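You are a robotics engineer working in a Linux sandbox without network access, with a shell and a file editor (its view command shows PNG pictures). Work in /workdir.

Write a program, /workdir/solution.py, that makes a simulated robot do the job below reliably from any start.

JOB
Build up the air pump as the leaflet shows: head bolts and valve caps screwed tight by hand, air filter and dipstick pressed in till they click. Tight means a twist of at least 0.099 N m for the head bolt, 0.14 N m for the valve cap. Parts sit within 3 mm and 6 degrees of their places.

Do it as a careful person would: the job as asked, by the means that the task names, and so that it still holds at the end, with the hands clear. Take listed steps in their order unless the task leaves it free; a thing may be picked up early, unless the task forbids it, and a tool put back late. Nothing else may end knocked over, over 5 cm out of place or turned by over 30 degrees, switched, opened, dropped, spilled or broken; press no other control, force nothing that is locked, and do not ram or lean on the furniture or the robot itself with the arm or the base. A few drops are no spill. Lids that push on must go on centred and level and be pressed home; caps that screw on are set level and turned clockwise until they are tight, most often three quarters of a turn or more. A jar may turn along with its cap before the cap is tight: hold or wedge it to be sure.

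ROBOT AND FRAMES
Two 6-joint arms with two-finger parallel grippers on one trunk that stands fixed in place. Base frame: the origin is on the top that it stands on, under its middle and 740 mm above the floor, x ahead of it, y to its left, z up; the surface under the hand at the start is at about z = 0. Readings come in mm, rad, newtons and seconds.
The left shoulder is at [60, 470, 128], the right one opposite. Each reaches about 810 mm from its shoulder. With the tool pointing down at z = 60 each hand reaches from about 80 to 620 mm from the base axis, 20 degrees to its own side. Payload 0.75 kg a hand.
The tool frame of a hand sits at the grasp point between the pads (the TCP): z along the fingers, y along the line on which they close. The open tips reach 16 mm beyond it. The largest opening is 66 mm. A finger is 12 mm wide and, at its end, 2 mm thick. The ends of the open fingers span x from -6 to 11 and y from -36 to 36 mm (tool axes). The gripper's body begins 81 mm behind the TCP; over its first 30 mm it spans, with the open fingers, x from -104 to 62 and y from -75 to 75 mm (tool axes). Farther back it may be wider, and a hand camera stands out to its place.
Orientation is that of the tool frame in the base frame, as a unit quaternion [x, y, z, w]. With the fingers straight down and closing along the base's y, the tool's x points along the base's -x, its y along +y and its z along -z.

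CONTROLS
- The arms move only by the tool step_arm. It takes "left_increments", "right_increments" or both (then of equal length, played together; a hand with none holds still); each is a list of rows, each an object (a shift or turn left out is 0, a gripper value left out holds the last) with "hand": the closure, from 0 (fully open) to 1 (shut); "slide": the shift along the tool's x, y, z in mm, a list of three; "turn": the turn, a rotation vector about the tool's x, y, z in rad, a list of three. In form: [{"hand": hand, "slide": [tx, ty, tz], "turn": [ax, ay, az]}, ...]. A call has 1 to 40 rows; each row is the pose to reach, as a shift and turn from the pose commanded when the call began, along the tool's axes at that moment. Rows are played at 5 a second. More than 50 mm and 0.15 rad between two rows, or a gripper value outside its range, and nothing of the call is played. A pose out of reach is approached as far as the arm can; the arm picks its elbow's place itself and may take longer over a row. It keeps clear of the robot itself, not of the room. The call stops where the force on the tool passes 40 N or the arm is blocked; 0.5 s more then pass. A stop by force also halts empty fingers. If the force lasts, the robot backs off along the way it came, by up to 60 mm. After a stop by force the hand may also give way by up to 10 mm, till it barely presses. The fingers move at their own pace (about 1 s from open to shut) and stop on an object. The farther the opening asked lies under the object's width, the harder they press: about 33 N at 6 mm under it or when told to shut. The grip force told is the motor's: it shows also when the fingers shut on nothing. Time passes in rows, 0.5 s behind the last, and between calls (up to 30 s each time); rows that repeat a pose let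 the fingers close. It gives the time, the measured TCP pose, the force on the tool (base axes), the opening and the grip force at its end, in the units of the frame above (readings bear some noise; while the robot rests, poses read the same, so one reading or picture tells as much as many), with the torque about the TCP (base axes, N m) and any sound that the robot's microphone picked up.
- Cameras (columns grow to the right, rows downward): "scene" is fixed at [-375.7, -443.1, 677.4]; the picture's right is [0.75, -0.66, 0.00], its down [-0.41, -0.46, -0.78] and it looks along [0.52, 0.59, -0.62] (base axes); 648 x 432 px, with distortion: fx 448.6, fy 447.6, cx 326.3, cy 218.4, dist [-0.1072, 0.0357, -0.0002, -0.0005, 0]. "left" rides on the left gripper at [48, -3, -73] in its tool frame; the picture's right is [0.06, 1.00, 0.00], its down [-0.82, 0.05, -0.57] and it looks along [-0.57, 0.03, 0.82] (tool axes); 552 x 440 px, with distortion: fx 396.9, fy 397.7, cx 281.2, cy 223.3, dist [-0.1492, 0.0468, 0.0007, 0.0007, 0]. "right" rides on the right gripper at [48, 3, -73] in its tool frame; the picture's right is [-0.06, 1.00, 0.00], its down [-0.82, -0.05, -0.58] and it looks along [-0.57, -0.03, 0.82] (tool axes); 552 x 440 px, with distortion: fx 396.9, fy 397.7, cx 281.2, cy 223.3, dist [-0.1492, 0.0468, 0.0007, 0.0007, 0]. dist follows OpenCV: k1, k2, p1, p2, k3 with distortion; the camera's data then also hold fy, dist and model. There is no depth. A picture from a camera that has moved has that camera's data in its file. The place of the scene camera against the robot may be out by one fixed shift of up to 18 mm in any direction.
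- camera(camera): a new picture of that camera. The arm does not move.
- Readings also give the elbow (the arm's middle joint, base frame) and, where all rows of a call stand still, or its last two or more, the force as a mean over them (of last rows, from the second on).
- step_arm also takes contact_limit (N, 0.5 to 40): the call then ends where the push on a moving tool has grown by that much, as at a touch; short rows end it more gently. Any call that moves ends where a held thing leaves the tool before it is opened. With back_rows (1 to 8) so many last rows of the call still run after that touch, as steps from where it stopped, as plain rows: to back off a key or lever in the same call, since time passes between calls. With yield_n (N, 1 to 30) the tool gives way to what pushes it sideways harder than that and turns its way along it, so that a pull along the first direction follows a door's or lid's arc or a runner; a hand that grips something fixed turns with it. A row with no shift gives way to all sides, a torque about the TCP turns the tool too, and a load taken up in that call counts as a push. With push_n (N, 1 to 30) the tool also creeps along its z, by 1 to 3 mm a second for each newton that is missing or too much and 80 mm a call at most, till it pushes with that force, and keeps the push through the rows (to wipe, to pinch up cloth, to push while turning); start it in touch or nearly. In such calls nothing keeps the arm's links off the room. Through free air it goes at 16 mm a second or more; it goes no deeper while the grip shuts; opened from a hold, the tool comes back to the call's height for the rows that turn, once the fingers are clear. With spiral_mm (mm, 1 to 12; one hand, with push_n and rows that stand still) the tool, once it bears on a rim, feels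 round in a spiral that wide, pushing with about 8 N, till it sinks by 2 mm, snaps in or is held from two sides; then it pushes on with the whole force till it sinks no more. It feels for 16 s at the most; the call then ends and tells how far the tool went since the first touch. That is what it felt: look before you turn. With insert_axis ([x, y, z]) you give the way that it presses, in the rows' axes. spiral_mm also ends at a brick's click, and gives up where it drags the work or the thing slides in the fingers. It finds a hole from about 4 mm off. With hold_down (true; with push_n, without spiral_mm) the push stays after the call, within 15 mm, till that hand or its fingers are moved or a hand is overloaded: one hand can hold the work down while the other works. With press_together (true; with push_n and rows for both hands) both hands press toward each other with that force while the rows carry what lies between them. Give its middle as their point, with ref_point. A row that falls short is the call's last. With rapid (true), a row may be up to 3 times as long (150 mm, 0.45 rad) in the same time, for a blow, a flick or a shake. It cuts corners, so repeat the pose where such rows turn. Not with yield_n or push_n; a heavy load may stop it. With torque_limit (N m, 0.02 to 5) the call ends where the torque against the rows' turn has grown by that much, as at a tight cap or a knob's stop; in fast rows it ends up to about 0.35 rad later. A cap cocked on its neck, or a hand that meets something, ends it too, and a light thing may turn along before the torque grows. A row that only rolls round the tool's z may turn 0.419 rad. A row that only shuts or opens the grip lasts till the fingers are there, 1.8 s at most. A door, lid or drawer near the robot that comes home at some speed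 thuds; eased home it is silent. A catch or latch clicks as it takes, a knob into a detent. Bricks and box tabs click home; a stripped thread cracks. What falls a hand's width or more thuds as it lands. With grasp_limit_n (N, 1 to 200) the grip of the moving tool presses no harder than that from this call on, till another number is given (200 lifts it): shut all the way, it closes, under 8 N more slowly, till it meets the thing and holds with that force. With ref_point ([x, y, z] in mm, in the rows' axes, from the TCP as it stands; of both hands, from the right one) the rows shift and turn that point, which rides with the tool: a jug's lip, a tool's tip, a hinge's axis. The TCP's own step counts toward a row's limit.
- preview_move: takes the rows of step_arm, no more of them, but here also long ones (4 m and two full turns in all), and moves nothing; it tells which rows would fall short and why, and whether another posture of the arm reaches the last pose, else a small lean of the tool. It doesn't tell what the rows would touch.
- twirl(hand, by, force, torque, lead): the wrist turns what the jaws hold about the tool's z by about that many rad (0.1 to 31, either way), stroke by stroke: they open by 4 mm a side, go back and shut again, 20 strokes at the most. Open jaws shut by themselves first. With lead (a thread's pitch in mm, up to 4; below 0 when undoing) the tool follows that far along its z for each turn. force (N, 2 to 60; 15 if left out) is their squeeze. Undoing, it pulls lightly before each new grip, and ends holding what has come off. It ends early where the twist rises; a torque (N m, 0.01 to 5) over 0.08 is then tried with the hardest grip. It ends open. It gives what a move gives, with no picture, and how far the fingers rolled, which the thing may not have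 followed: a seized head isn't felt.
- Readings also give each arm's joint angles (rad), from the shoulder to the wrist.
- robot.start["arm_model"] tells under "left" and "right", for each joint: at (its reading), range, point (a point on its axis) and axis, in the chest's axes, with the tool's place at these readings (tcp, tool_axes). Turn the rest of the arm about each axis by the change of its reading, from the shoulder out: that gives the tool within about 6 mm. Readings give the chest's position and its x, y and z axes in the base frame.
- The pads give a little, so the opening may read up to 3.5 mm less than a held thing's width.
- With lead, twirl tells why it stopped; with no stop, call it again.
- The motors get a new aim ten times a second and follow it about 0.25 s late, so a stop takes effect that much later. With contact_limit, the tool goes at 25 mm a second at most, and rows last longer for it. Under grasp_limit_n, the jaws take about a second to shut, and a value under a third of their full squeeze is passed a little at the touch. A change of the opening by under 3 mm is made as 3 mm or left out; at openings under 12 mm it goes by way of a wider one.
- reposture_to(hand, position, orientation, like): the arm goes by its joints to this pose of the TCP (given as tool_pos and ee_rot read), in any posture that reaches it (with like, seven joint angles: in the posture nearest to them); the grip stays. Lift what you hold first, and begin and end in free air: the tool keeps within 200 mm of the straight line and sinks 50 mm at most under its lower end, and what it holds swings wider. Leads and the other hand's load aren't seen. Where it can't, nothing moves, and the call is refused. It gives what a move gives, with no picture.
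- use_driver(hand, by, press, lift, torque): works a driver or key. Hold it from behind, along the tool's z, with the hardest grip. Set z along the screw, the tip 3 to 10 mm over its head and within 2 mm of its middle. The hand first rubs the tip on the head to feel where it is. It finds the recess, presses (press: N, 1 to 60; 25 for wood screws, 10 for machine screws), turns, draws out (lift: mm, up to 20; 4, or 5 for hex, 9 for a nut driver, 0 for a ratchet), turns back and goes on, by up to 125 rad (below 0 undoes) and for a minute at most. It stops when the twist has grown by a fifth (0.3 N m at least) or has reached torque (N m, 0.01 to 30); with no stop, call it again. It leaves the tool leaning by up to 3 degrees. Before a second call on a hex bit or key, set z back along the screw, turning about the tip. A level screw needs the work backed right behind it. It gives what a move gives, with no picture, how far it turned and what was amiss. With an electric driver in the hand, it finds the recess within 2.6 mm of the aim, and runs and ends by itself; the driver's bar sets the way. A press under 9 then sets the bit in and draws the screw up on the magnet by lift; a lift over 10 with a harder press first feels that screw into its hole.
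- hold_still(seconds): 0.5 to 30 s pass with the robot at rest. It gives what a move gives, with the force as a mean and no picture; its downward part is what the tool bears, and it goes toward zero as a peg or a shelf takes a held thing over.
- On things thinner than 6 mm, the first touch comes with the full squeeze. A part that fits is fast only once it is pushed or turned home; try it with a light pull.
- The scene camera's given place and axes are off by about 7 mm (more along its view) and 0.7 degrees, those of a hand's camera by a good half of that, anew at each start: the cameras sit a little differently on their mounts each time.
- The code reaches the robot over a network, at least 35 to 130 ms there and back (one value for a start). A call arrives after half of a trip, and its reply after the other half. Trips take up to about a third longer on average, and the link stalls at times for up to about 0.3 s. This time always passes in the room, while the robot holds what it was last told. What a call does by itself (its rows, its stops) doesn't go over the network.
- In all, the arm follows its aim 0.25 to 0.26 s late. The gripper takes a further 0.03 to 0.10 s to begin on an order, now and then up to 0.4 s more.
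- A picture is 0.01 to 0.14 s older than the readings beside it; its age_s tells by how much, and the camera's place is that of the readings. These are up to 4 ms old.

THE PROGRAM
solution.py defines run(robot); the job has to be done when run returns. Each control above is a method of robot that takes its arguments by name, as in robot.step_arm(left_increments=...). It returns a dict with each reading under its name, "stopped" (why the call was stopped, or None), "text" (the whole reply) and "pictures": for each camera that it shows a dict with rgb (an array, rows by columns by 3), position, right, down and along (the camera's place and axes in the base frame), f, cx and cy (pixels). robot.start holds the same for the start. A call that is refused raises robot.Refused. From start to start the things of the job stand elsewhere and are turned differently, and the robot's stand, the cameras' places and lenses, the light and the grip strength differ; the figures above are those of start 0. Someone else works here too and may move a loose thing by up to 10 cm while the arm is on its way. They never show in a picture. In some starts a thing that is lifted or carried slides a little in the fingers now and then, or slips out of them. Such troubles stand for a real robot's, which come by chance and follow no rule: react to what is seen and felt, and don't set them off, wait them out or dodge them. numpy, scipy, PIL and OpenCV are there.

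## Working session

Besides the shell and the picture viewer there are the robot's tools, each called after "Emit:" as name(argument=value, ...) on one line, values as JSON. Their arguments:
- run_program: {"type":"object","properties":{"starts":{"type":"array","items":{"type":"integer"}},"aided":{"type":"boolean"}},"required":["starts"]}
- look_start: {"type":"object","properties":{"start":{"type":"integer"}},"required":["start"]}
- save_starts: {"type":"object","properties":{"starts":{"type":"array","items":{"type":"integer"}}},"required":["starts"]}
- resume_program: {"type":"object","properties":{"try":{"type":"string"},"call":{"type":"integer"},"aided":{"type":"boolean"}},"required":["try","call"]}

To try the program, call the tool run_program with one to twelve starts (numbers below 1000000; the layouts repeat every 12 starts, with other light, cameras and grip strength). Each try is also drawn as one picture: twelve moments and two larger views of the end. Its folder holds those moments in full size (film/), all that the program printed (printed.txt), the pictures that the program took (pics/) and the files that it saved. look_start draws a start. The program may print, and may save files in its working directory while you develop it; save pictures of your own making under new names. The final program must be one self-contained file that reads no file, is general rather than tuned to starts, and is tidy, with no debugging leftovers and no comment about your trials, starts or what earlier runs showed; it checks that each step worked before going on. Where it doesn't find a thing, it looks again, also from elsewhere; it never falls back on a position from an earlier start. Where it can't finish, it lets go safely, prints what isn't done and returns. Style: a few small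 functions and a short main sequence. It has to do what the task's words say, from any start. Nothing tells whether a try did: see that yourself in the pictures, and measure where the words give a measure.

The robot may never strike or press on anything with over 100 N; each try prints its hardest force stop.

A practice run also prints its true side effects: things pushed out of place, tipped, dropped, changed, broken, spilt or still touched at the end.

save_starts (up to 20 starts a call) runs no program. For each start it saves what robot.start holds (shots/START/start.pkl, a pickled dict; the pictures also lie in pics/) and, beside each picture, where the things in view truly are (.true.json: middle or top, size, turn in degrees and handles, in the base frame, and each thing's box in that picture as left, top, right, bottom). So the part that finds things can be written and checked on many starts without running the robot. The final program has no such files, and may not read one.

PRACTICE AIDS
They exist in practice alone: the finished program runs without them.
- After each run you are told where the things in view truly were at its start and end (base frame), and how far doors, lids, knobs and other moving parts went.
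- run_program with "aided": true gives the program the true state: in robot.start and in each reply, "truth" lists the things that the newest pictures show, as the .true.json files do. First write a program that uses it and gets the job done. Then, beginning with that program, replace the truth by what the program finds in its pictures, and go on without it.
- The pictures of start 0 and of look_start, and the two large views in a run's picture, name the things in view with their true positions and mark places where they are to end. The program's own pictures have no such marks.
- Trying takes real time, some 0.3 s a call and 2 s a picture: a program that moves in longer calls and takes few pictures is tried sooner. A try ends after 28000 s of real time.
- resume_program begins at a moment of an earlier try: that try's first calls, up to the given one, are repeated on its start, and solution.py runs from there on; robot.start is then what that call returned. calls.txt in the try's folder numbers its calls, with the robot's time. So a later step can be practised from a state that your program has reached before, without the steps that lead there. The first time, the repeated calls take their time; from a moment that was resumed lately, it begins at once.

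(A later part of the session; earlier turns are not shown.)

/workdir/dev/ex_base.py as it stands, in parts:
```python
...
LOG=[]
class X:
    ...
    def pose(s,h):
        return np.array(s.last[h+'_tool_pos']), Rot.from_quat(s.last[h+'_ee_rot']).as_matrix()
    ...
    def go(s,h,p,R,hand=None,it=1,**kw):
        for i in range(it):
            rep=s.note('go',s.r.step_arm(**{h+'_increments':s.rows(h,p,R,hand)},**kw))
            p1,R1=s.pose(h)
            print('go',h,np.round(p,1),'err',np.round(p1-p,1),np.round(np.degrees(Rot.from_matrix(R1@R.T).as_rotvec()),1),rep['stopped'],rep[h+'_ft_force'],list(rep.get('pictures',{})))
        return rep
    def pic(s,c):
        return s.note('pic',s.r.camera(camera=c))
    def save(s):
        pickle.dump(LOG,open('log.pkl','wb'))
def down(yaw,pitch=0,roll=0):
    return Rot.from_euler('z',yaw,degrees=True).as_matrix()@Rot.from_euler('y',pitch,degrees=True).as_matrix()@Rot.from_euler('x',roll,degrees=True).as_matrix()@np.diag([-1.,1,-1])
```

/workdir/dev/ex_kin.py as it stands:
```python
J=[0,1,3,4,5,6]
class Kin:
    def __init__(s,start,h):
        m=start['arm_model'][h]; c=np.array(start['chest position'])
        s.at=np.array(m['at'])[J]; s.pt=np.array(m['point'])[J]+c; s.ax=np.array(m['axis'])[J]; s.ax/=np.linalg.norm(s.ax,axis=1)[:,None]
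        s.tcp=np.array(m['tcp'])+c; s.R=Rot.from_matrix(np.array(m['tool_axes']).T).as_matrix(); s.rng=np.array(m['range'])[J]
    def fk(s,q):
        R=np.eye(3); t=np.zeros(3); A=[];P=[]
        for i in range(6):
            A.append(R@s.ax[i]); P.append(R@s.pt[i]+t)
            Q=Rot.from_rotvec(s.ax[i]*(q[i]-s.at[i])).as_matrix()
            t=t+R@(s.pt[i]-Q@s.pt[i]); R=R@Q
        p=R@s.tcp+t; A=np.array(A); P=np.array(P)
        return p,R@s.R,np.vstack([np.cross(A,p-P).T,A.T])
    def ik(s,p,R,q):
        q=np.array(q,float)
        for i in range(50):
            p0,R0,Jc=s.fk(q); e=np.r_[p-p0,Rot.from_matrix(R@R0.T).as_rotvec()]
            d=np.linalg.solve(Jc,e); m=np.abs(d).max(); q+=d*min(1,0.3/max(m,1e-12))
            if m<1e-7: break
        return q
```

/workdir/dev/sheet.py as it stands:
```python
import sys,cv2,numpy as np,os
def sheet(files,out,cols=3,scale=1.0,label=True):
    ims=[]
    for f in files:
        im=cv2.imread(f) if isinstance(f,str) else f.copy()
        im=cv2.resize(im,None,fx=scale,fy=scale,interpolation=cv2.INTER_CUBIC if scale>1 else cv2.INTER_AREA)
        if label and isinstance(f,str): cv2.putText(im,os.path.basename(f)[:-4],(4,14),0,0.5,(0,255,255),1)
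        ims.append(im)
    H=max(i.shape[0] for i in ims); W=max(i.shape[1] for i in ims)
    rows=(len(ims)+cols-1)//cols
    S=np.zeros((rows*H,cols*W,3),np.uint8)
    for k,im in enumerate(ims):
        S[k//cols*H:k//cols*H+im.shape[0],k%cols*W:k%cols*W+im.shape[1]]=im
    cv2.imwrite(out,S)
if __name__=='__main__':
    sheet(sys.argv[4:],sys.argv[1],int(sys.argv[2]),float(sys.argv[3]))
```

```bash
cd /workdir; ls -l --time-style=full-iso runs/003_start*/D.pkl; cat > dev/an1.py <<'EOF'
import pickle,numpy as np
np.set_printoptions(linewidth=200,precision=1,suppress=True)
for s in (1,2):
    L=pickle.load(open(f'runs/003_start{s}/log.pkl','rb'))
    for i,(w,r) in enumerate(L):
        if r['stopped']: print(s,i,r['stopped'],r['left_tool_pos'],r['right_tool_pos'])
D=pickle.load(open('runs/003_start0/D.pkl','rb'))
for h in ('left','right'):
  for j in range(6):
    d=[e for e in D if e['h']==h and e['tag']==f'j{j}']
    for k in (0,16):
        print(h,j,'qc-qm mrad',np.array([(e['qc']-e['qm'])[j]*1e3 for e in d[k:k+16]]))
print([i for i,e in enumerate(D) if e['short']])
for e in D:
    if e['tag'] in('rand','hold') and e['h']=='left': print(e['tag'],(e['qc']-e['qm'])*1e3,e['pm']-e['pc'])
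EOF
python3 dev/an1.py | head -60
```

```text
-rw-r--r-- 1 agent agent 317755 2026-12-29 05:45:12.159439707 +0000 runs/003_start0/D.pkl
-rw-r--r-- 1 agent agent 317755 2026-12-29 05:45:19.015439957 +0000 runs/003_start1/D.pkl
-rw-r--r-- 1 agent agent 317755 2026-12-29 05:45:15.923439844 +0000 runs/003_start2/D.pkl
1 219 stopped in row 4 (left hand): the force on the tool passed its limit at 58 N (the readings are from after the stop) (hand on the other arm); the commanded pose is now the measured one [162.6, 19.8, 218.7] [250.3, -49.3, 277.4]
1 449 stopped in row 3 (right hand): the arm was blocked (hand on the other arm); the commanded pose is now the measured one [228.5, 167.4, 197.4] [166.1, 1.2, 221.6]
2 219 stopped in row 4 (left hand): the force on the tool passed its limit at 53 N (the readings are from after the stop) (hand on the other arm); the commanded pose is now the measured one [150.4, 51.0, 221.5] [275.4, 4.1, 230.0]
left 0 qc-qm mrad [-0.  -3.4 -2.2 -1.9 -1.9 -5.9 -8.  -6.6 -6.5 -6.8 -6.3 -6.4 -5.8 -5.8 -4.3  0.6]
left 0 qc-qm mrad [ -2.9  -5.6  -4.6  -4.9  -4.1  -9.   -9.4 -11.5 -11.3 -10.6  -9.6 -13.5 -10.9 -12.2 -10.   -1.9]
left 1 qc-qm mrad [  1.1   4.8   5.8   2.6   6.4  -0.3  -5.   -8.6 -12.9 -16.9 -17.9 -20.2 -24.5 -24.4 -22.7  -3.2]
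left 1 qc-qm mrad [ 6.8  9.4  9.   9.8 12.2  8.5  4.5  0.5 -4.7 -5.7 -7.2 -6.  -7.2 -7.2 -5.7  7.2]
left 2 qc-qm mrad [  1.4   4.    3.6   5.6   2.   -2.1  -8.6 -10.8 -13.6 -11.7 -12.1  -4.5  -8.7 -10.9  -7.4   0.5]
left 2 qc-qm mrad [ -3.2   0.6  -2.7  -0.5  -1.5  -6.1 -10.3 -14.  -15.3 -17.6 -15.4 -16.  -14.4 -17.3 -15.3   2.3]
left 3 qc-qm mrad [18.2 19.  21.  11.7 16.6  7.4  8.5  7.8  8.6 10.9  7.7  9.7  9.3 11.4 12.2 16.6]
left 3 qc-qm mrad [18.7 13.5 14.2 16.2 15.5  6.4 11.4  3.7  8.9 12.6  5.   5.8  6.7  6.   6.6 17. ]
left 4 qc-qm mrad [-0.  10.1  8.9  5.3  4.6 -7.5 -4.5 -3.3 -5.2 -8.8  2.5  1.4  2.1 -4.8 -5.3  8.1]
left 4 qc-qm mrad [ 8.   9.1 13.1  7.5  9.9  2.2 -0.4 -3.7 -3.8 -0.2 -2.5 -1.4 -2.8  0.6 -1.6  6. ]
left 5 qc-qm mrad [ -0.2   0.5  -2.7  -0.8   1.3  -4.7  -7.7 -12.9 -14.2 -10.2  -6.4 -12.8 -10.4  -7.5 -14.8  -1.5]
left 5 qc-qm mrad [ -3.6  -7.7  -4.1  -7.7  -2.8 -12.  -11.6 -14.9  -7.1 -14.8  -8.3 -13.2 -18.2  -8.9 -15.3  -3.5]
right 0 qc-qm mrad [ 3.2  1.1  0.7  0.2  0.5 -3.5 -6.8 -8.  -7.8 -7.6 -7.3 -7.5 -7.7 -6.5 -7.9 -1.2]
right 0 qc-qm mrad [-1.1  1.5  2.5 -2.8 -7.  -8.8 -5.9 -9.8 -5.  -3.4 -7.3 -5.5 -4.5 -8.7 -8.1 -1.8]
right 1 qc-qm mrad [  9.5  12.8  13.8  15.4   4.6   2.4  -0.8  -8.4 -11.4 -15.4 -19.  -23.5 -19.3 -25.8 -26.7  -6. ]
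right 1 qc-qm mrad [13.8 18.9 16.1 20.1 17.2 12.9  9.2  5.2  1.7  6.   4.4  3.6  6.7  2.7  5.3 17.3]
right 2 qc-qm mrad [ -9.9  -3.3  -3.7   5.4  -9.4  -8.8 -13.4  -1.9   7.2  -0.5   2.8  -2.9  -3.9  -8.4   1.1  -6.7]
right 2 qc-qm mrad [ -5.5  -1.2  -6.3  -3.3  -5.9 -10.1 -14.1 -17.5 -17.4 -16.1 -16.9 -15.6 -16.9 -18.8 -17.5  -2.9]
right 3 qc-qm mrad [11.1 14.1 14.2 15.9 13.3  4.2  4.   6.4  2.1  5.   6.1  4.7  1.5  1.2  0.8 13.7]
right 3 qc-qm mrad [ 7.9  7.1  7.7  8.4 10.4  1.2  2.1  5.8  2.3  6.  -3.3 -1.2 -0.3  3.4  4.3 13.1]
right 4 qc-qm mrad [ 3.8  8.2 10.3 12.7  6.8 -5.9 -7.3  0.4  6.6 -4.8 -3.9 -1.  -2.5 -7.4 -5.1  9.3]
right 4 qc-qm mrad [16.  12.9 13.2 15.2 15.8  3.4  3.8  6.7  0.   8.3  2.3  8.6  2.1  4.7  8.7 17.6]
right 5 qc-qm mrad [ 2.3 -2.   5.6  3.3  1.1 -3.3 -0.1 -4.9 -1.4 -4.5  0.4 -8.7 -6.6 -3.5 -0.1  0.1]
right 5 qc-qm mrad [  5.2  -8.   -1.7  -4.1  -0.6  -6.9  -8.8  -5.1  -8.6  -3.3  -8.1 -12.9  -6.4  -8.3  -3.2   0.5]
[217, 485]
rand [ -6.5   9.  -18.3   2.9   6.2  -9.2] [-2.4  2.8 -2.9]
hold [ -4.2   6.8 -14.3   5.6   5.2  -7. ] [-1.   2.4 -2.3]
rand [-10.7  -5.9 -17.9  11.5  11.3  -4.9] [-0.2  0.1 -6.5]
hold [ -9.   -5.6 -15.6  10.6   7.1  -3.2] [-0.2  0.6 -5.7]
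rand [-6.3 -1.7 -0.6  7.   0.2 -3.6] [ 0.  -0.3 -0.3]
hold [-3.1 -0.3 -2.3  4.1  1.4 -1.9] [ 0.   0.1 -0.6]
rand [ -7.5  11.3 -18.7   8.    9.  -12.2] [-1.6  2.3 -2.8]
hold [ -7.9  10.6 -16.8   8.1   7.7 -12.5] [-1.6  2.1 -2.4]
rand [ 0.3  7.7 -5.9 10.2 -2.3 -3.2] [1.6 2.7 0.6]
hold [-1.4  5.3 -6.1 10.2  0.3 -3.2] [ 1.2  2.  -0.2]
rand [-13.7  -2.7  -3.9   9.3   3.5  -3.8] [-1.6 -0.6 -1.9]
hold [-10.9  -2.   -5.5   9.1   4.4  -3.8] [-1.  -0.2 -2.2]
rand [ -7.7   7.4 -17.   11.3   9.1  -8.6] [-1.1  2.  -2.8]
hold [ -7.3   5.1 -14.9  10.4   7.3  -5.4] [-1.   1.7 -2.9]
rand [ 37.5  30.4 -28.   28.6  -2.5 -75.2] [21.6 13.2  6.3]
hold [ 37.7  25.  -18.   27.4  -8.8 -75.9] [21.7 12.7  6.5]
rand [ -3.8 -16.6  -3.6  15.8  10.1  -0.5] [ 2.1 -2.2 -8.4]
hold [ -3.  -15.8  -4.8  13.1   7.5  -2.9] [ 1.7 -1.5 -8.2]
rand [ -2.4   7.8 -22.5   4.3   4.1   0.5] [-0.9  3.5 -3.3]
hold [ -2.    2.5 -13.8   7.6   3.1   0.1] [ 0.2  1.9 -3.2]
rand [-3.   0.3 -9.6  7.8 -5.8  2.5] [-0.2  2.7 -3. ]
hold [-3.8 -1.1 -7.8 13.3 -3.5  0.3] [ 0.6  1.9 -3. ]
rand [-72.2  36.2 -47.3  42.7  74.7  -8.3] [-29.4   0.   -4.8]
hold [-72.3  35.6 -46.6  42.7  74.6  -8.4] [-29.4  -0.1  -4.9]
rand [ -63.8   62.2 -124.2   31.6  123.4  -40.4] [-17.4   0.1 -16.4]
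hold [ -64.1   65.5 -128.1   33.2  128.1  -40.8] [-17.3   0.4 -16.4]
rand [ -62.4   53.1 -126.2   61.6  111.1  -68.8] [-18.8   3.5 -11.1]
hold [ -62.4   52.3 -124.6   64.9  112.9  -68.1] [-18.1   2.8 -10.8]
rand [ -73.    67.7 -138.1   46.5  121.8  -28.8] [-22.8   0.7 -10.3]
hold [ -73.5   66.2 -135.4   47.2  118.4  -33.5] [-22.9   0.7 -10.1]
rand [-81.   30.2 -99.9  48.3 135.  -58.8] [-14.   -1.9 -21.1]
hold [ -76.1   30.1 -100.9   40.4  134.6  -54.5] [-14.1  -1.7 -21.3]
```

```bash
cd /workdir; python3 -c "
import pickle
L=pickle.load(open('runs/002_start0/log.pkl','rb'))
seen=set()
for w,r in L:
    for t in r.get('truth',[]):
        if t['name'] not in seen: seen.add(t['name']); print(t)
"
python3 - <<'EOF'
import cv2
a=cv2.imread('/workdir/runs/002_start0/pics/038_right.png')[0:230,110:460]
b=cv2.imread('/workdir/runs/002_start0/pics/047_right.png')[240:440,90:300]
c=cv2.imread('/workdir/runs/002_start0/pics/004_left.png')[190:390,180:390]
import numpy as np
a=cv2.resize(a,None,fx=4,fy=4,interpolation=cv2.INTER_CUBIC)
bc=cv2.resize(np.hstack([b,c]),None,fx=4,fy=4,interpolation=cv2.INTER_CUBIC)
cv2.imwrite('/workdir/v/a.png',a); cv2.imwrite('/workdir/v/b.png',bc)
EOF
```

```text
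{'name': 'piston', 'centre': [0.0, 104.0, 17.0], 'size': [36.0, 36.0, 34.0], 'yaw': -96.0, 'tilt': 0, 'foot_top_z': [0.0, 34.0]}
{'name': 'piston pin', 'centre': [25.0, -100.0, 21.0], 'size': [10.0, 10.0, 30.0], 'yaw': 1.0, 'tilt': 90, 'foot_top_z': [15.0, 26.0]}
{'name': 'cylinder barrel', 'centre': [24.0, 270.0, 28.0], 'size': [58.0, 58.0, 56.0], 'yaw': -77.0, 'tilt': 0, 'foot_top_z': [0.0, 56.0]}
{'name': 'cylinder head', 'centre': [148.0, 226.0, 14.0], 'size': [124.0, 58.0, 28.0], 'yaw': -98.0, 'tilt': 0, 'foot_top_z': [0.0, 28.0]}
{'name': 'brass valve', 'centre': [27.0, -173.0, 7.0], 'size': [15.0, 15.0, 14.0], 'yaw': -67.0, 'tilt': 0, 'foot_top_z': [0.0, 14.0]}
{'name': 'valve spring', 'centre': [75.0, -56.0, 8.0], 'size': [14.0, 14.0, 15.0], 'yaw': -68.0, 'tilt': 0, 'foot_top_z': [0.0, 15.0]}
{'name': 'head bolt', 'centre': [210.0, -131.0, 57.0], 'size': [13.0, 15.0, 104.0], 'yaw': -90.0, 'tilt': 0, 'foot_top_z': [5.0, 109.0]}
{'name': 'valve cap', 'centre': [244.0, -33.0, 11.0], 'size': [29.0, 29.0, 22.0], 'yaw': -55.0, 'tilt': 0, 'foot_top_z': [0.0, 22.0]}
{'name': 'air filter', 'centre': [220.0, 336.0, 50.0], 'size': [44.0, 44.0, 60.0], 'yaw': -90.0, 'tilt': 0, 'foot_top_z': [20.0, 80.0]}
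{'name': 'dipstick', 'centre': [220.0, 274.0, 26.0], 'size': [19.0, 19.0, 43.0], 'yaw': -90.0, 'tilt': 0, 'foot_top_z': [4.0, 47.0]}
{'name': 'crankcase', 'centre': [147.0, 51.0, 46.0], 'size': [125.0, 108.0, 91.0], 'yaw': -90.0, 'tilt': 0, 'foot_top_z': [0.0, 91.0]}
```

View /workdir/v/a.png

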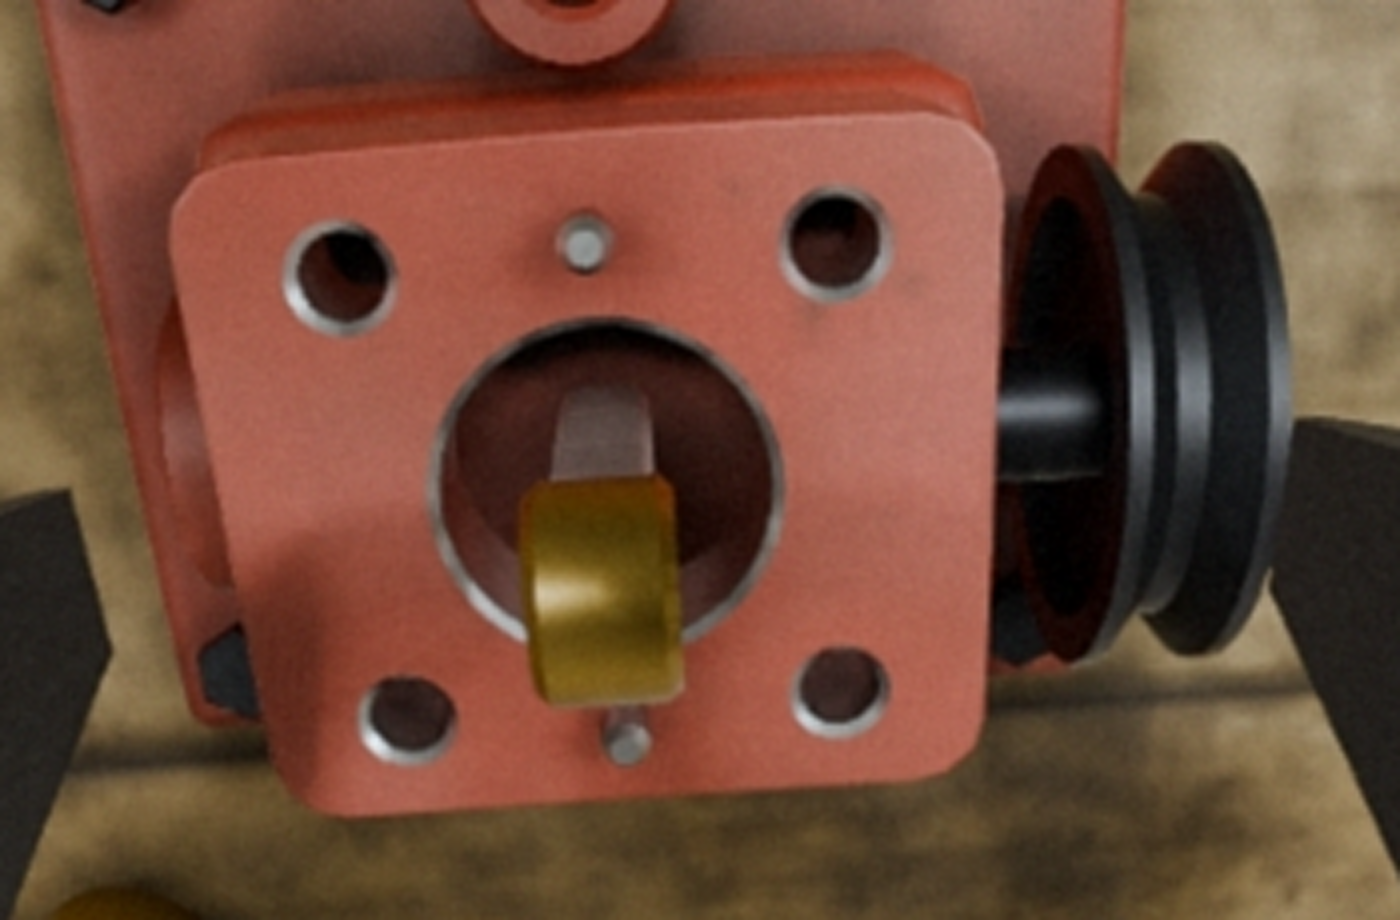

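View /workdir/v/b.png

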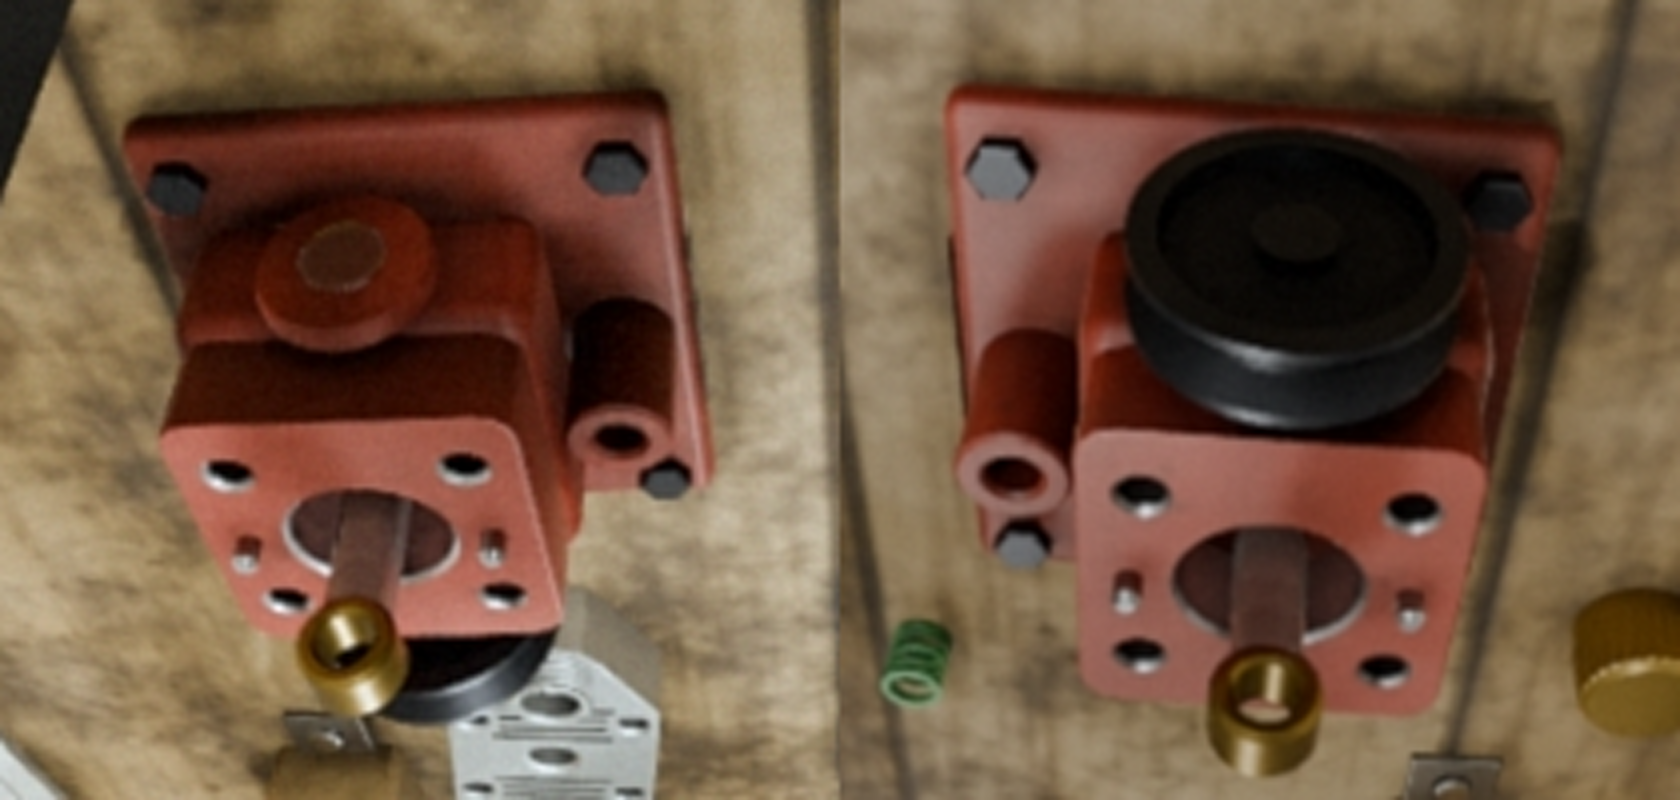

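```bash
cd /workdir; cat dev/ex_base.py dev/ex_kin.py > solution.py; cat >> solution.py <<'EOF'
def run(robot):
    x=X(robot)
    T={}
    for t in robot.start['truth']: T.setdefault(t['name'],[]).append(np.array(t['centre']))
    def view(h,P,dist,yaw,pitch=0,roll=0,up=0.15,tag=''):
        R=down(yaw,pitch,roll)
        al=np.array([-.57,0,.82]); dn=np.array([-.82,0,-.57])
        p=np.array(P)-R@(np.array([48,0,-73.])+dist*(al-up*dn))
        p0,R0=x.pose(h)
        if np.linalg.norm(p-p0)>90:
            z=max(p[2],p0[2],175)
            x.go(h,[p0[0],p0[1],z],R0); x.go(h,[p[0],p[1],z],R)
        x.go(h,p,R); r=x.pic(h); LOG[-1][1]['tag']=tag
    try:
        C=[150,50,60]
        x.go('right',[220,-200,300],down(45)); x.go('right',[200,-330,280],down(60))
        x.go('left',[230,200,300],down(-30))
        view('left',[390,120,150],290,0,-20,tag='leaf'); view('left',[390,0,150],290,0,-20,tag='leaf')
        for yaw,pi,ro,d in [(-90,0,0,200),(-90,30,0,190),(-60,10,0,170),(-120,10,0,170),(-20,10,0,180),(-90,-25,0,200),(-150,0,0,190),(-90,0,20,190)]:
            view('left',C,d,yaw,pi,ro,tag='case')
        for n,d in (('cylinder head',160),('cylinder barrel',160),('piston',150)):
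            for yaw,pi in [(-90,20),(-60,0),(-130,0),(-170,0) if n!='piston' else (-90,-15)]:
                view('left',T[n][0],d,yaw,pi,tag=n)
        for yaw,pi in [(-90,20),(-20,-10),(0,-30)]:
            view('left',[220,305,50],190,yaw,pi,tag='stand')
        x.go('left',[200,330,280],down(-60))
        for yaw,pi,ro,d in [(90,0,0,200),(90,30,0,190),(60,10,0,170),(120,10,0,170),(20,10,0,180),(90,-25,0,200),(150,0,0,190),(90,0,20,190)]:
            view('right',C,d,yaw,pi,ro,tag='case')
        for yaw,pi in [(90,20),(10,-10),(0,-30),(140,0)]:
            view('right',[210,-170,70],200,yaw,pi,tag='bolts')
        for n,d in (('piston pin',130),('brass valve',125),('valve spring',125),('valve cap',135)):
            for yaw,pi in [(90,10),(50,-15),(140,-15)]:
                view('right',T[n][-1],d,yaw,pi,tag=n)
    finally:
        x.save()
EOF
```

```text
(no output)
```

Emit:
run_program(starts=[0,5], aided=true)

```text
start 0: the program ran to its end; ended at 156 s after 126 calls; force stops 0; side effects: none; picture: runs/004_start0/film.png
truly, at the start (base frame, mm): piston middle [0.0, 104.0, 17.0], turned -96.0 degrees; piston pin middle [25.0, -100.0, 21.0], turned 1.0 degrees; cylinder barrel middle [24.0, 270.0, 28.0], turned -77.0 degrees; cylinder head middle [148.0, 226.0, 14.0], turned -98.0 degrees; brass valve middle [27.0, -173.0, 7.0], turned -67.0 degrees; valve spring middle [75.0, -56.0, 8.0], turned -68.0 degrees; brass valve middle [103.0, -141.0, 7.0], turned -115.0 degrees; valve spring middle [48.0, -248.0, 8.0], turned -115.0 degrees; head bolt middle [210.0, -131.0, 57.0], turned -90.0 degrees; head bolt middle [210.0, -167.0, 57.0], turned -90.0 degrees; head bolt middle [210.0, -203.0, 57.0], turned -90.0 degrees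; head bolt middle [210.0, -239.0, 57.0], turned -90.0 degrees; valve cap middle [244.0, -33.0, 11.0], turned -55.0 degrees; valve cap middle [120.0, -198.0, 11.0], turned -68.0 degrees; air filter middle [220.0, 336.0, 50.0], turned -90.0 degrees; dipstick middle [220.0, 274.0, 26.0], turned -90.0 degrees
truly, at the end (base frame, mm): piston middle [0.0, 104.0, 17.0], turned -96.0 degrees; piston pin middle [25.0, -100.0, 21.0], turned 1.0 degrees; cylinder barrel middle [24.0, 270.0, 28.0], turned -77.0 degrees; cylinder head middle [148.0, 226.0, 14.0], turned -98.0 degrees; brass valve middle [27.0, -173.0, 7.0], turned -67.0 degrees; valve spring middle [75.0, -56.0, 8.0], turned -68.0 degrees; brass valve middle [103.0, -141.0, 7.0], turned -115.0 degrees; valve spring middle [48.0, -248.0, 8.0], turned -115.0 degrees; head bolt middle [210.0, -131.0, 57.0], turned -90.0 degrees; head bolt middle [210.0, -239.0, 57.0], turned -90.0 degrees; valve cap middle [244.0, -33.0, 11.0], turned -55.0 degrees; valve cap middle [120.0, -198.0, 11.0], turned -68.0 degrees; air filter middle [220.0, 336.0, 50.0], turned -90.0 degrees; dipstick middle [220.0, 274.0, 26.0], turned -90.0 degrees; crankcase middle [147.0, 51.0, 46.0], turned -90.0 degrees; leaflet middle [430.0, 133.0, 133.0], turned -85.0 degrees
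9  4.6] [ 0.4 -0.1 -0.7] None [2.1, 4.4, 0.1] []
go right [182.   31.5 159. ] err [ 1.1 -2.6  5.9] [ 1.   0.2 -0.1] None [-1.4, -6.8, -1.7] []
go right [183.9  13.1 153.1] err [ 0.   3.  -5.9] [-0.9  0.   0.5] None [2.3, 6.6, 1.0] []
go right [183.9  16.1 185.7] err [-1.6 -1.8 -0.7] [-0.1  0.1 -0.3] None [-1.5, -3.7, -3.3] []
go right [ 210.  -171.9  185.7] err [1.5 2.5 1.2] [ 1.   0.5 -0. ] None [2.6, 5.3, 0.3] []
go right [ 210.  -171.9  185.7] err [ 2.  -0.1  0.5] [ 0.2 -0.3 -0. ] None [1.1, 4.6, 1.4] []
go right [ 151.4 -180.3  169.3] err [-1.6 -1.6  0.4] [-0.6 -0.2  0.1] None [0.8, 3.8, 1.3] []
go right [ 120.1 -170.   142.9] err [-0.7  1.8  4.4] [ 1.6  0.1 -0.2] None [0.2, 0.2, 1.2] []
go right [ 119.4 -168.2  178.1] err [ 1.3 -4.2 -8.9] [-1.8 -0.8 -0.1] None [0.1, 0.9, -3.5] []
go right [ 241.7 -196.6  178.1] err [-3.4  1.7  3.7] [1.1 0.7 0.2] None [-2.7, -2.7, -2.3] []
go right [ 241.7 -196.6  178.1] err [-0.2  0.2  1.5] [0.1 0.3 0.5] None [-2.2, -2.4, -0.9] []
go right [ 241.5 -196.4  179.6] err [0.1 0.  0. ] [-0.  -0.1  0. ] None [-1.7, -1.2, -1.1] []
go right [  25.  -102.2  179.6] err [ 4.6 -0.5 -3.6] [-0.4 -1.  -0.3] None [1.1, -4.1, -2.1] []
go right [  25.  -102.2   66.8] err [0.  4.  4.9] [ 0.2 -0.1 -0.1] None [0.5, -0.2, 0.4] []
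go right [  11.3 -116.3   61.6] err [-0.9 -0.8 -6.3] [-0.9  0.4 -0.2] None [-0.8, 5.0, -0.4] []
go right [  41.3 -113.7   61.6] err [-1.8 -3.3  2.1] [0.7 0.  0.2] None [0.0, -3.9, -1.3] []
go right [ 103.  -141.8   47.9] err [-1.4  1.2  0.3] [0.3 0.2 0.4] None [-0.5, -4.6, -0.1] []
go right [  91.4 -154.8   43.8] err [ 2.1  2.4 -1.5] [-0.8  0.3 -0.7] None [-0.6, 4.4, -0.4] []
go right [ 116.8 -152.6   43.8] err [-1.3 -2.9  1.4] [ 0.4 -0.6  0.3] None [-1.7, -3.4, -0.6] []
go right [ 115.5 -155.5  175. ] err [ 0.   0.7 -6.6] [-0.6  0.7  0.4] None [-0.1, 0.6, -3.2] []
go right [  48.  -248.8  175. ] err [2.2 4.2 4.5] [ 1.  -0.4 -0.3] None [-0.1, 3.4, 0.6] []
go right [  48.  -248.8   48.9] err [-0.2 -0.9  4.3] [ 0.3 -0.4 -0. ] None [0.4, 0.2, 1.2] []
go right [  36.4 -261.8   44.8] err [ 0.1 -0.4 -2.6] [-0.7  0.4 -0.4] None [-0.8, 3.5, -0.5] []
go right [  61.8 -259.6   44.8] err [-1.9 -4.1 -1.6] [ 0.2 -0.2  0.6] None [-1.1, -2.9, -0.7] []
go right [ 120.  -201.6   61.6] err [-0.9 -0.7  0.1] [0.3 0.5 0.2] None [-0.3, -3.1, -0.6] []
go right [ 104.1 -216.9   55.4] err [2.7 3.6 0.3] [-0.5 -0.  -0.6] None [0.9, 3.7, -0.6] []
go right [ 138.9 -213.9   55.4] err [-3.2 -1.9  0. ] [ 0.2 -0.4  0.4] None [-1.8, -3.6, -1.1] []

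start 5: the program ran to its end; ended at 155 s after 126 calls; force stops 0; side effects: none; picture: runs/004_start5/film.png
truly, at the start (base frame, mm): piston middle [35.0, 173.0, 17.0], turned -91.0 degrees; piston pin middle [25.0, -100.0, 21.0], turned 1.0 degrees; cylinder barrel middle [12.0, 263.0, 28.0], turned -75.0 degrees; cylinder head middle [118.0, 221.0, 14.0], turned -95.0 degrees; brass valve middle [-49.0, -113.0, 7.0], turned -124.0 degrees; valve spring middle [27.0, -192.0, 8.0], turned -75.0 degrees; brass valve middle [104.0, -244.0, 7.0], turned -72.0 degrees; valve spring middle [137.0, -281.0, 8.0], turned -103.0 degrees; head bolt middle [210.0, -131.0, 57.0], turned -90.0 degrees; head bolt middle [210.0, -167.0, 57.0], turned -90.0 degrees; head bolt middle [210.0, -203.0, 57.0], turned -90.0 degrees; head bolt middle [210.0, -239.0, 57.0], turned -90.0 degrees; valve cap middle [255.0, -46.0, 11.0], turned -115.0 degrees; valve cap middle [152.0, -86.0, 11.0], turned -98.0 degrees; air filter middle [220.0, 336.0, 50.0], turned -90.0 degrees; dipstick middle [220.0, 274.0, 26.0], turned -90.0 degrees
truly, at the end (base frame, mm): piston middle [35.0, 173.0, 17.0], turned -91.0 degrees; piston pin middle [25.0, -100.0, 21.0], turned 1.0 degrees; cylinder barrel middle [12.0, 263.0, 28.0], turned -75.0 degrees; cylinder head middle [118.0, 221.0, 14.0], turned -95.0 degrees; brass valve middle [-49.0, -113.0, 7.0], turned -124.0 degrees; valve spring middle [27.0, -192.0, 8.0], turned -75.0 degrees; brass valve middle [104.0, -244.0, 7.0], turned -72.0 degrees; valve spring middle [137.0, -281.0, 8.0], turned -103.0 degrees; head bolt middle [210.0, -131.0, 57.0], turned -96.0 degrees; head bolt middle [210.0, -167.0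, 57.0], turned -90.0 degrees; head bolt middle [210.0, -203.0, 57.0], turned -90.0 degrees; head bolt middle [210.0, -239.0, 57.0], turned -90.0 degrees; valve cap middle [255.0, -46.0, 11.0], turned -115.0 degrees; valve cap middle [152.0, -86.0, 11.0], turned -98.0 degrees; air filter middle [220.0, 336.0, 50.0], turned -90.0 degrees; dipstick middle [220.0, 274.0, 26.0], turned -90.0 degrees
.8 -0.   0.6] None [3.4, 7.1, 1.5] []
go right [185.1  16.6 185.7] err [-0.5 -2.5  3.9] [ 0.3  0.  -0.1] None [-2.1, -6.2, -2.9] []
go right [ 210.  -171.9  185.7] err [-3.4  2.3 -1.1] [ 0.3  0.5 -0.2] None [1.9, 5.5, 0.9] []
go right [ 210.  -171.9  185.7] err [ 0.6 -0.3 -0.8] [ 0.1  0.1 -0.3] None [2.0, 5.3, 1.2] []
go right [ 151.4 -180.3  169.3] err [ 2.2 -1.6  2.7] [-0.1 -0.5  0.5] None [1.0, 4.1, 1.9] []
go right [ 120.1 -170.   142.9] err [-1.9  0.9  4.7] [ 1.3  0.1 -0. ] None [0.3, -0.1, 1.6] []
go right [ 118.2 -169.1  178.1] err [ 0.7 -3.5 -9. ] [-2.  -0.5 -0.1] None [0.9, -0.2, -1.9] []
go right [ 241.7 -196.6  178.1] err [-2.7  1.1  3.3] [ 1.4  0.4 -0.1] None [-1.9, -2.8, -1.8] []
go right [ 241.7 -196.6  178.1] err [ 1.6 -1.2  0.6] [-0.4 -0.1 -0.1] None [-1.2, -4.0, -2.3] []
go right [ 243.3 -197.8  178.7] err [0.2 0.1 0.1] [-0.1  0.   0.1] None [-1.9, -3.4, -1.7] []
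go right [  25.  -102.2  178.7] err [ 3.7 -0.8 -2.1] [ 0.1 -0.6  0.3] None [0.8, -5.9, -1.2] []
go right [  25.  -102.2   66.8] err [-1.3  4.2  7.2] [ 0.5  0.1 -0.2] None [0.1, 0.5, 1.6] []
go right [  11.3 -116.3   61.6] err [-0.8 -1.  -8.5] [-1.2  0.3  0. ] None [-0.9, 4.2, -0.5] []
go right [  41.3 -113.7   61.6] err [-0.4 -4.1  4.2] [ 0.6 -0.4 -0.2] None [-0.9, -4.2, -0.6] []
go right [  40.9 -117.8  175. ] err [ 0.   0.6 -8.5] [-1.1  0.4  0.3] None [-0.1, 0.5, -2.7] []
go right [ 104.  -244.8  175. ] err [-1.9  4.5  4.4] [1.2 0.4 0.4] None [0.2, 3.4, 0.9] []
go right [ 104.  -244.8   47.9] err [2.  0.4 4.5] [ 0.7 -0.4 -0.4] None [-0.5, 2.0, 2.0] []
go right [  92.4 -257.8   43.8] err [ 1.6 -0.3 -2.4] [-0.7  0.2 -0.3] None [0.2, 3.1, 0.0] []
go right [ 117.8 -255.6   43.8] err [-3.1 -4.3 -0.8] [ 0.  -0.1  0.1] None [-1.5, -1.7, -0.5] []
go right [ 137.  -281.8   48.9] err [ 1.9 -0.3 -0.4] [ 0.3  0.2 -0.1] None [-1.1, -2.7, -1.6] []
go right [ 125.4 -294.8   44.8] err [0.9 3.2 1. ] [-0.2 -0.1 -0. ] None [1.1, 3.2, 0.3] []
go right [ 150.8 -292.6   44.8] err [-3.2 -2.3 -2.2] [ 0.2  0.2 -0.1] None [-2.0, -1.6, -0.3] []
go right [ 147.6 -294.9  175. ] err [ 0.2  1.3 -6. ] [-0.3  0.4  0.3] None [0.6, 0.4, -2.5] []
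go right [152.  -89.6 175. ] err [ 0.8 -3.4  7.1] [ 0.  -0.4  0.3] None [-1.0, -4.4, -2.1] []
go right [152.  -89.6  61.6] err [2.2 2.8 5.6] [ 0.6 -0.5  0.1] None [0.5, 0.9, 2.3] []
go right [ 136.1 -104.9   55.4] err [-1.   1.5 -8.4] [-1.5  0.7 -0.2] None [0.9, 4.2, -1.3] []
go right [ 170.9 -101.9   55.4] err [-1.1 -2.9  3.3] [ 0.6 -0.4 -0.2] None [-1.9, -3.1, -0.4] []
```

```bash
cd /workdir; P=runs/004_start0/pics; ls $P/*.png | grep -v 000_ | tr '\n' ' ' | sed 's#runs/004_start0/pics/##g'; python3 - <<'EOF'
import sys,glob,cv2
sys.path.insert(0,'dev')
from sheet import sheet
F=[f for f in sorted(glob.glob('runs/004_start0/pics/*.png')) if '000_' not in f]
sheet([cv2.rotate(cv2.imread(f),cv2.ROTATE_180) for f in F[:2]],'v/a.png',2,1.6)
sheet(F[10:25],'v/b.png',5,0.7)
sheet(F[33:49],'v/c.png',4,0.8)
EOF
```

```text
006_left.png 011_left.png 016_left.png 018_left.png 020_left.png 023_left.png 025_left.png 028_left.png 030_left.png 033_left.png 037_left.png 040_left.png 042_left.png 044_left.png 049_left.png 052_left.png 054_left.png 056_left.png 061_left.png 066_left.png 068_left.png 070_left.png 075_left.png 078_left.png 080_left.png 086_right.png 089_right.png 091_right.png 093_right.png 096_right.png 098_right.png 101_right.png 103_right.png 108_right.png 110_right.png 112_right.png 117_right.png 122_right.png 124_right.png 127_right.png 129_right.png 131_right.png 134_right.png 138_right.png 141_right.png 143_right.png 145_right.png 148_right.png 150_right.png 
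```

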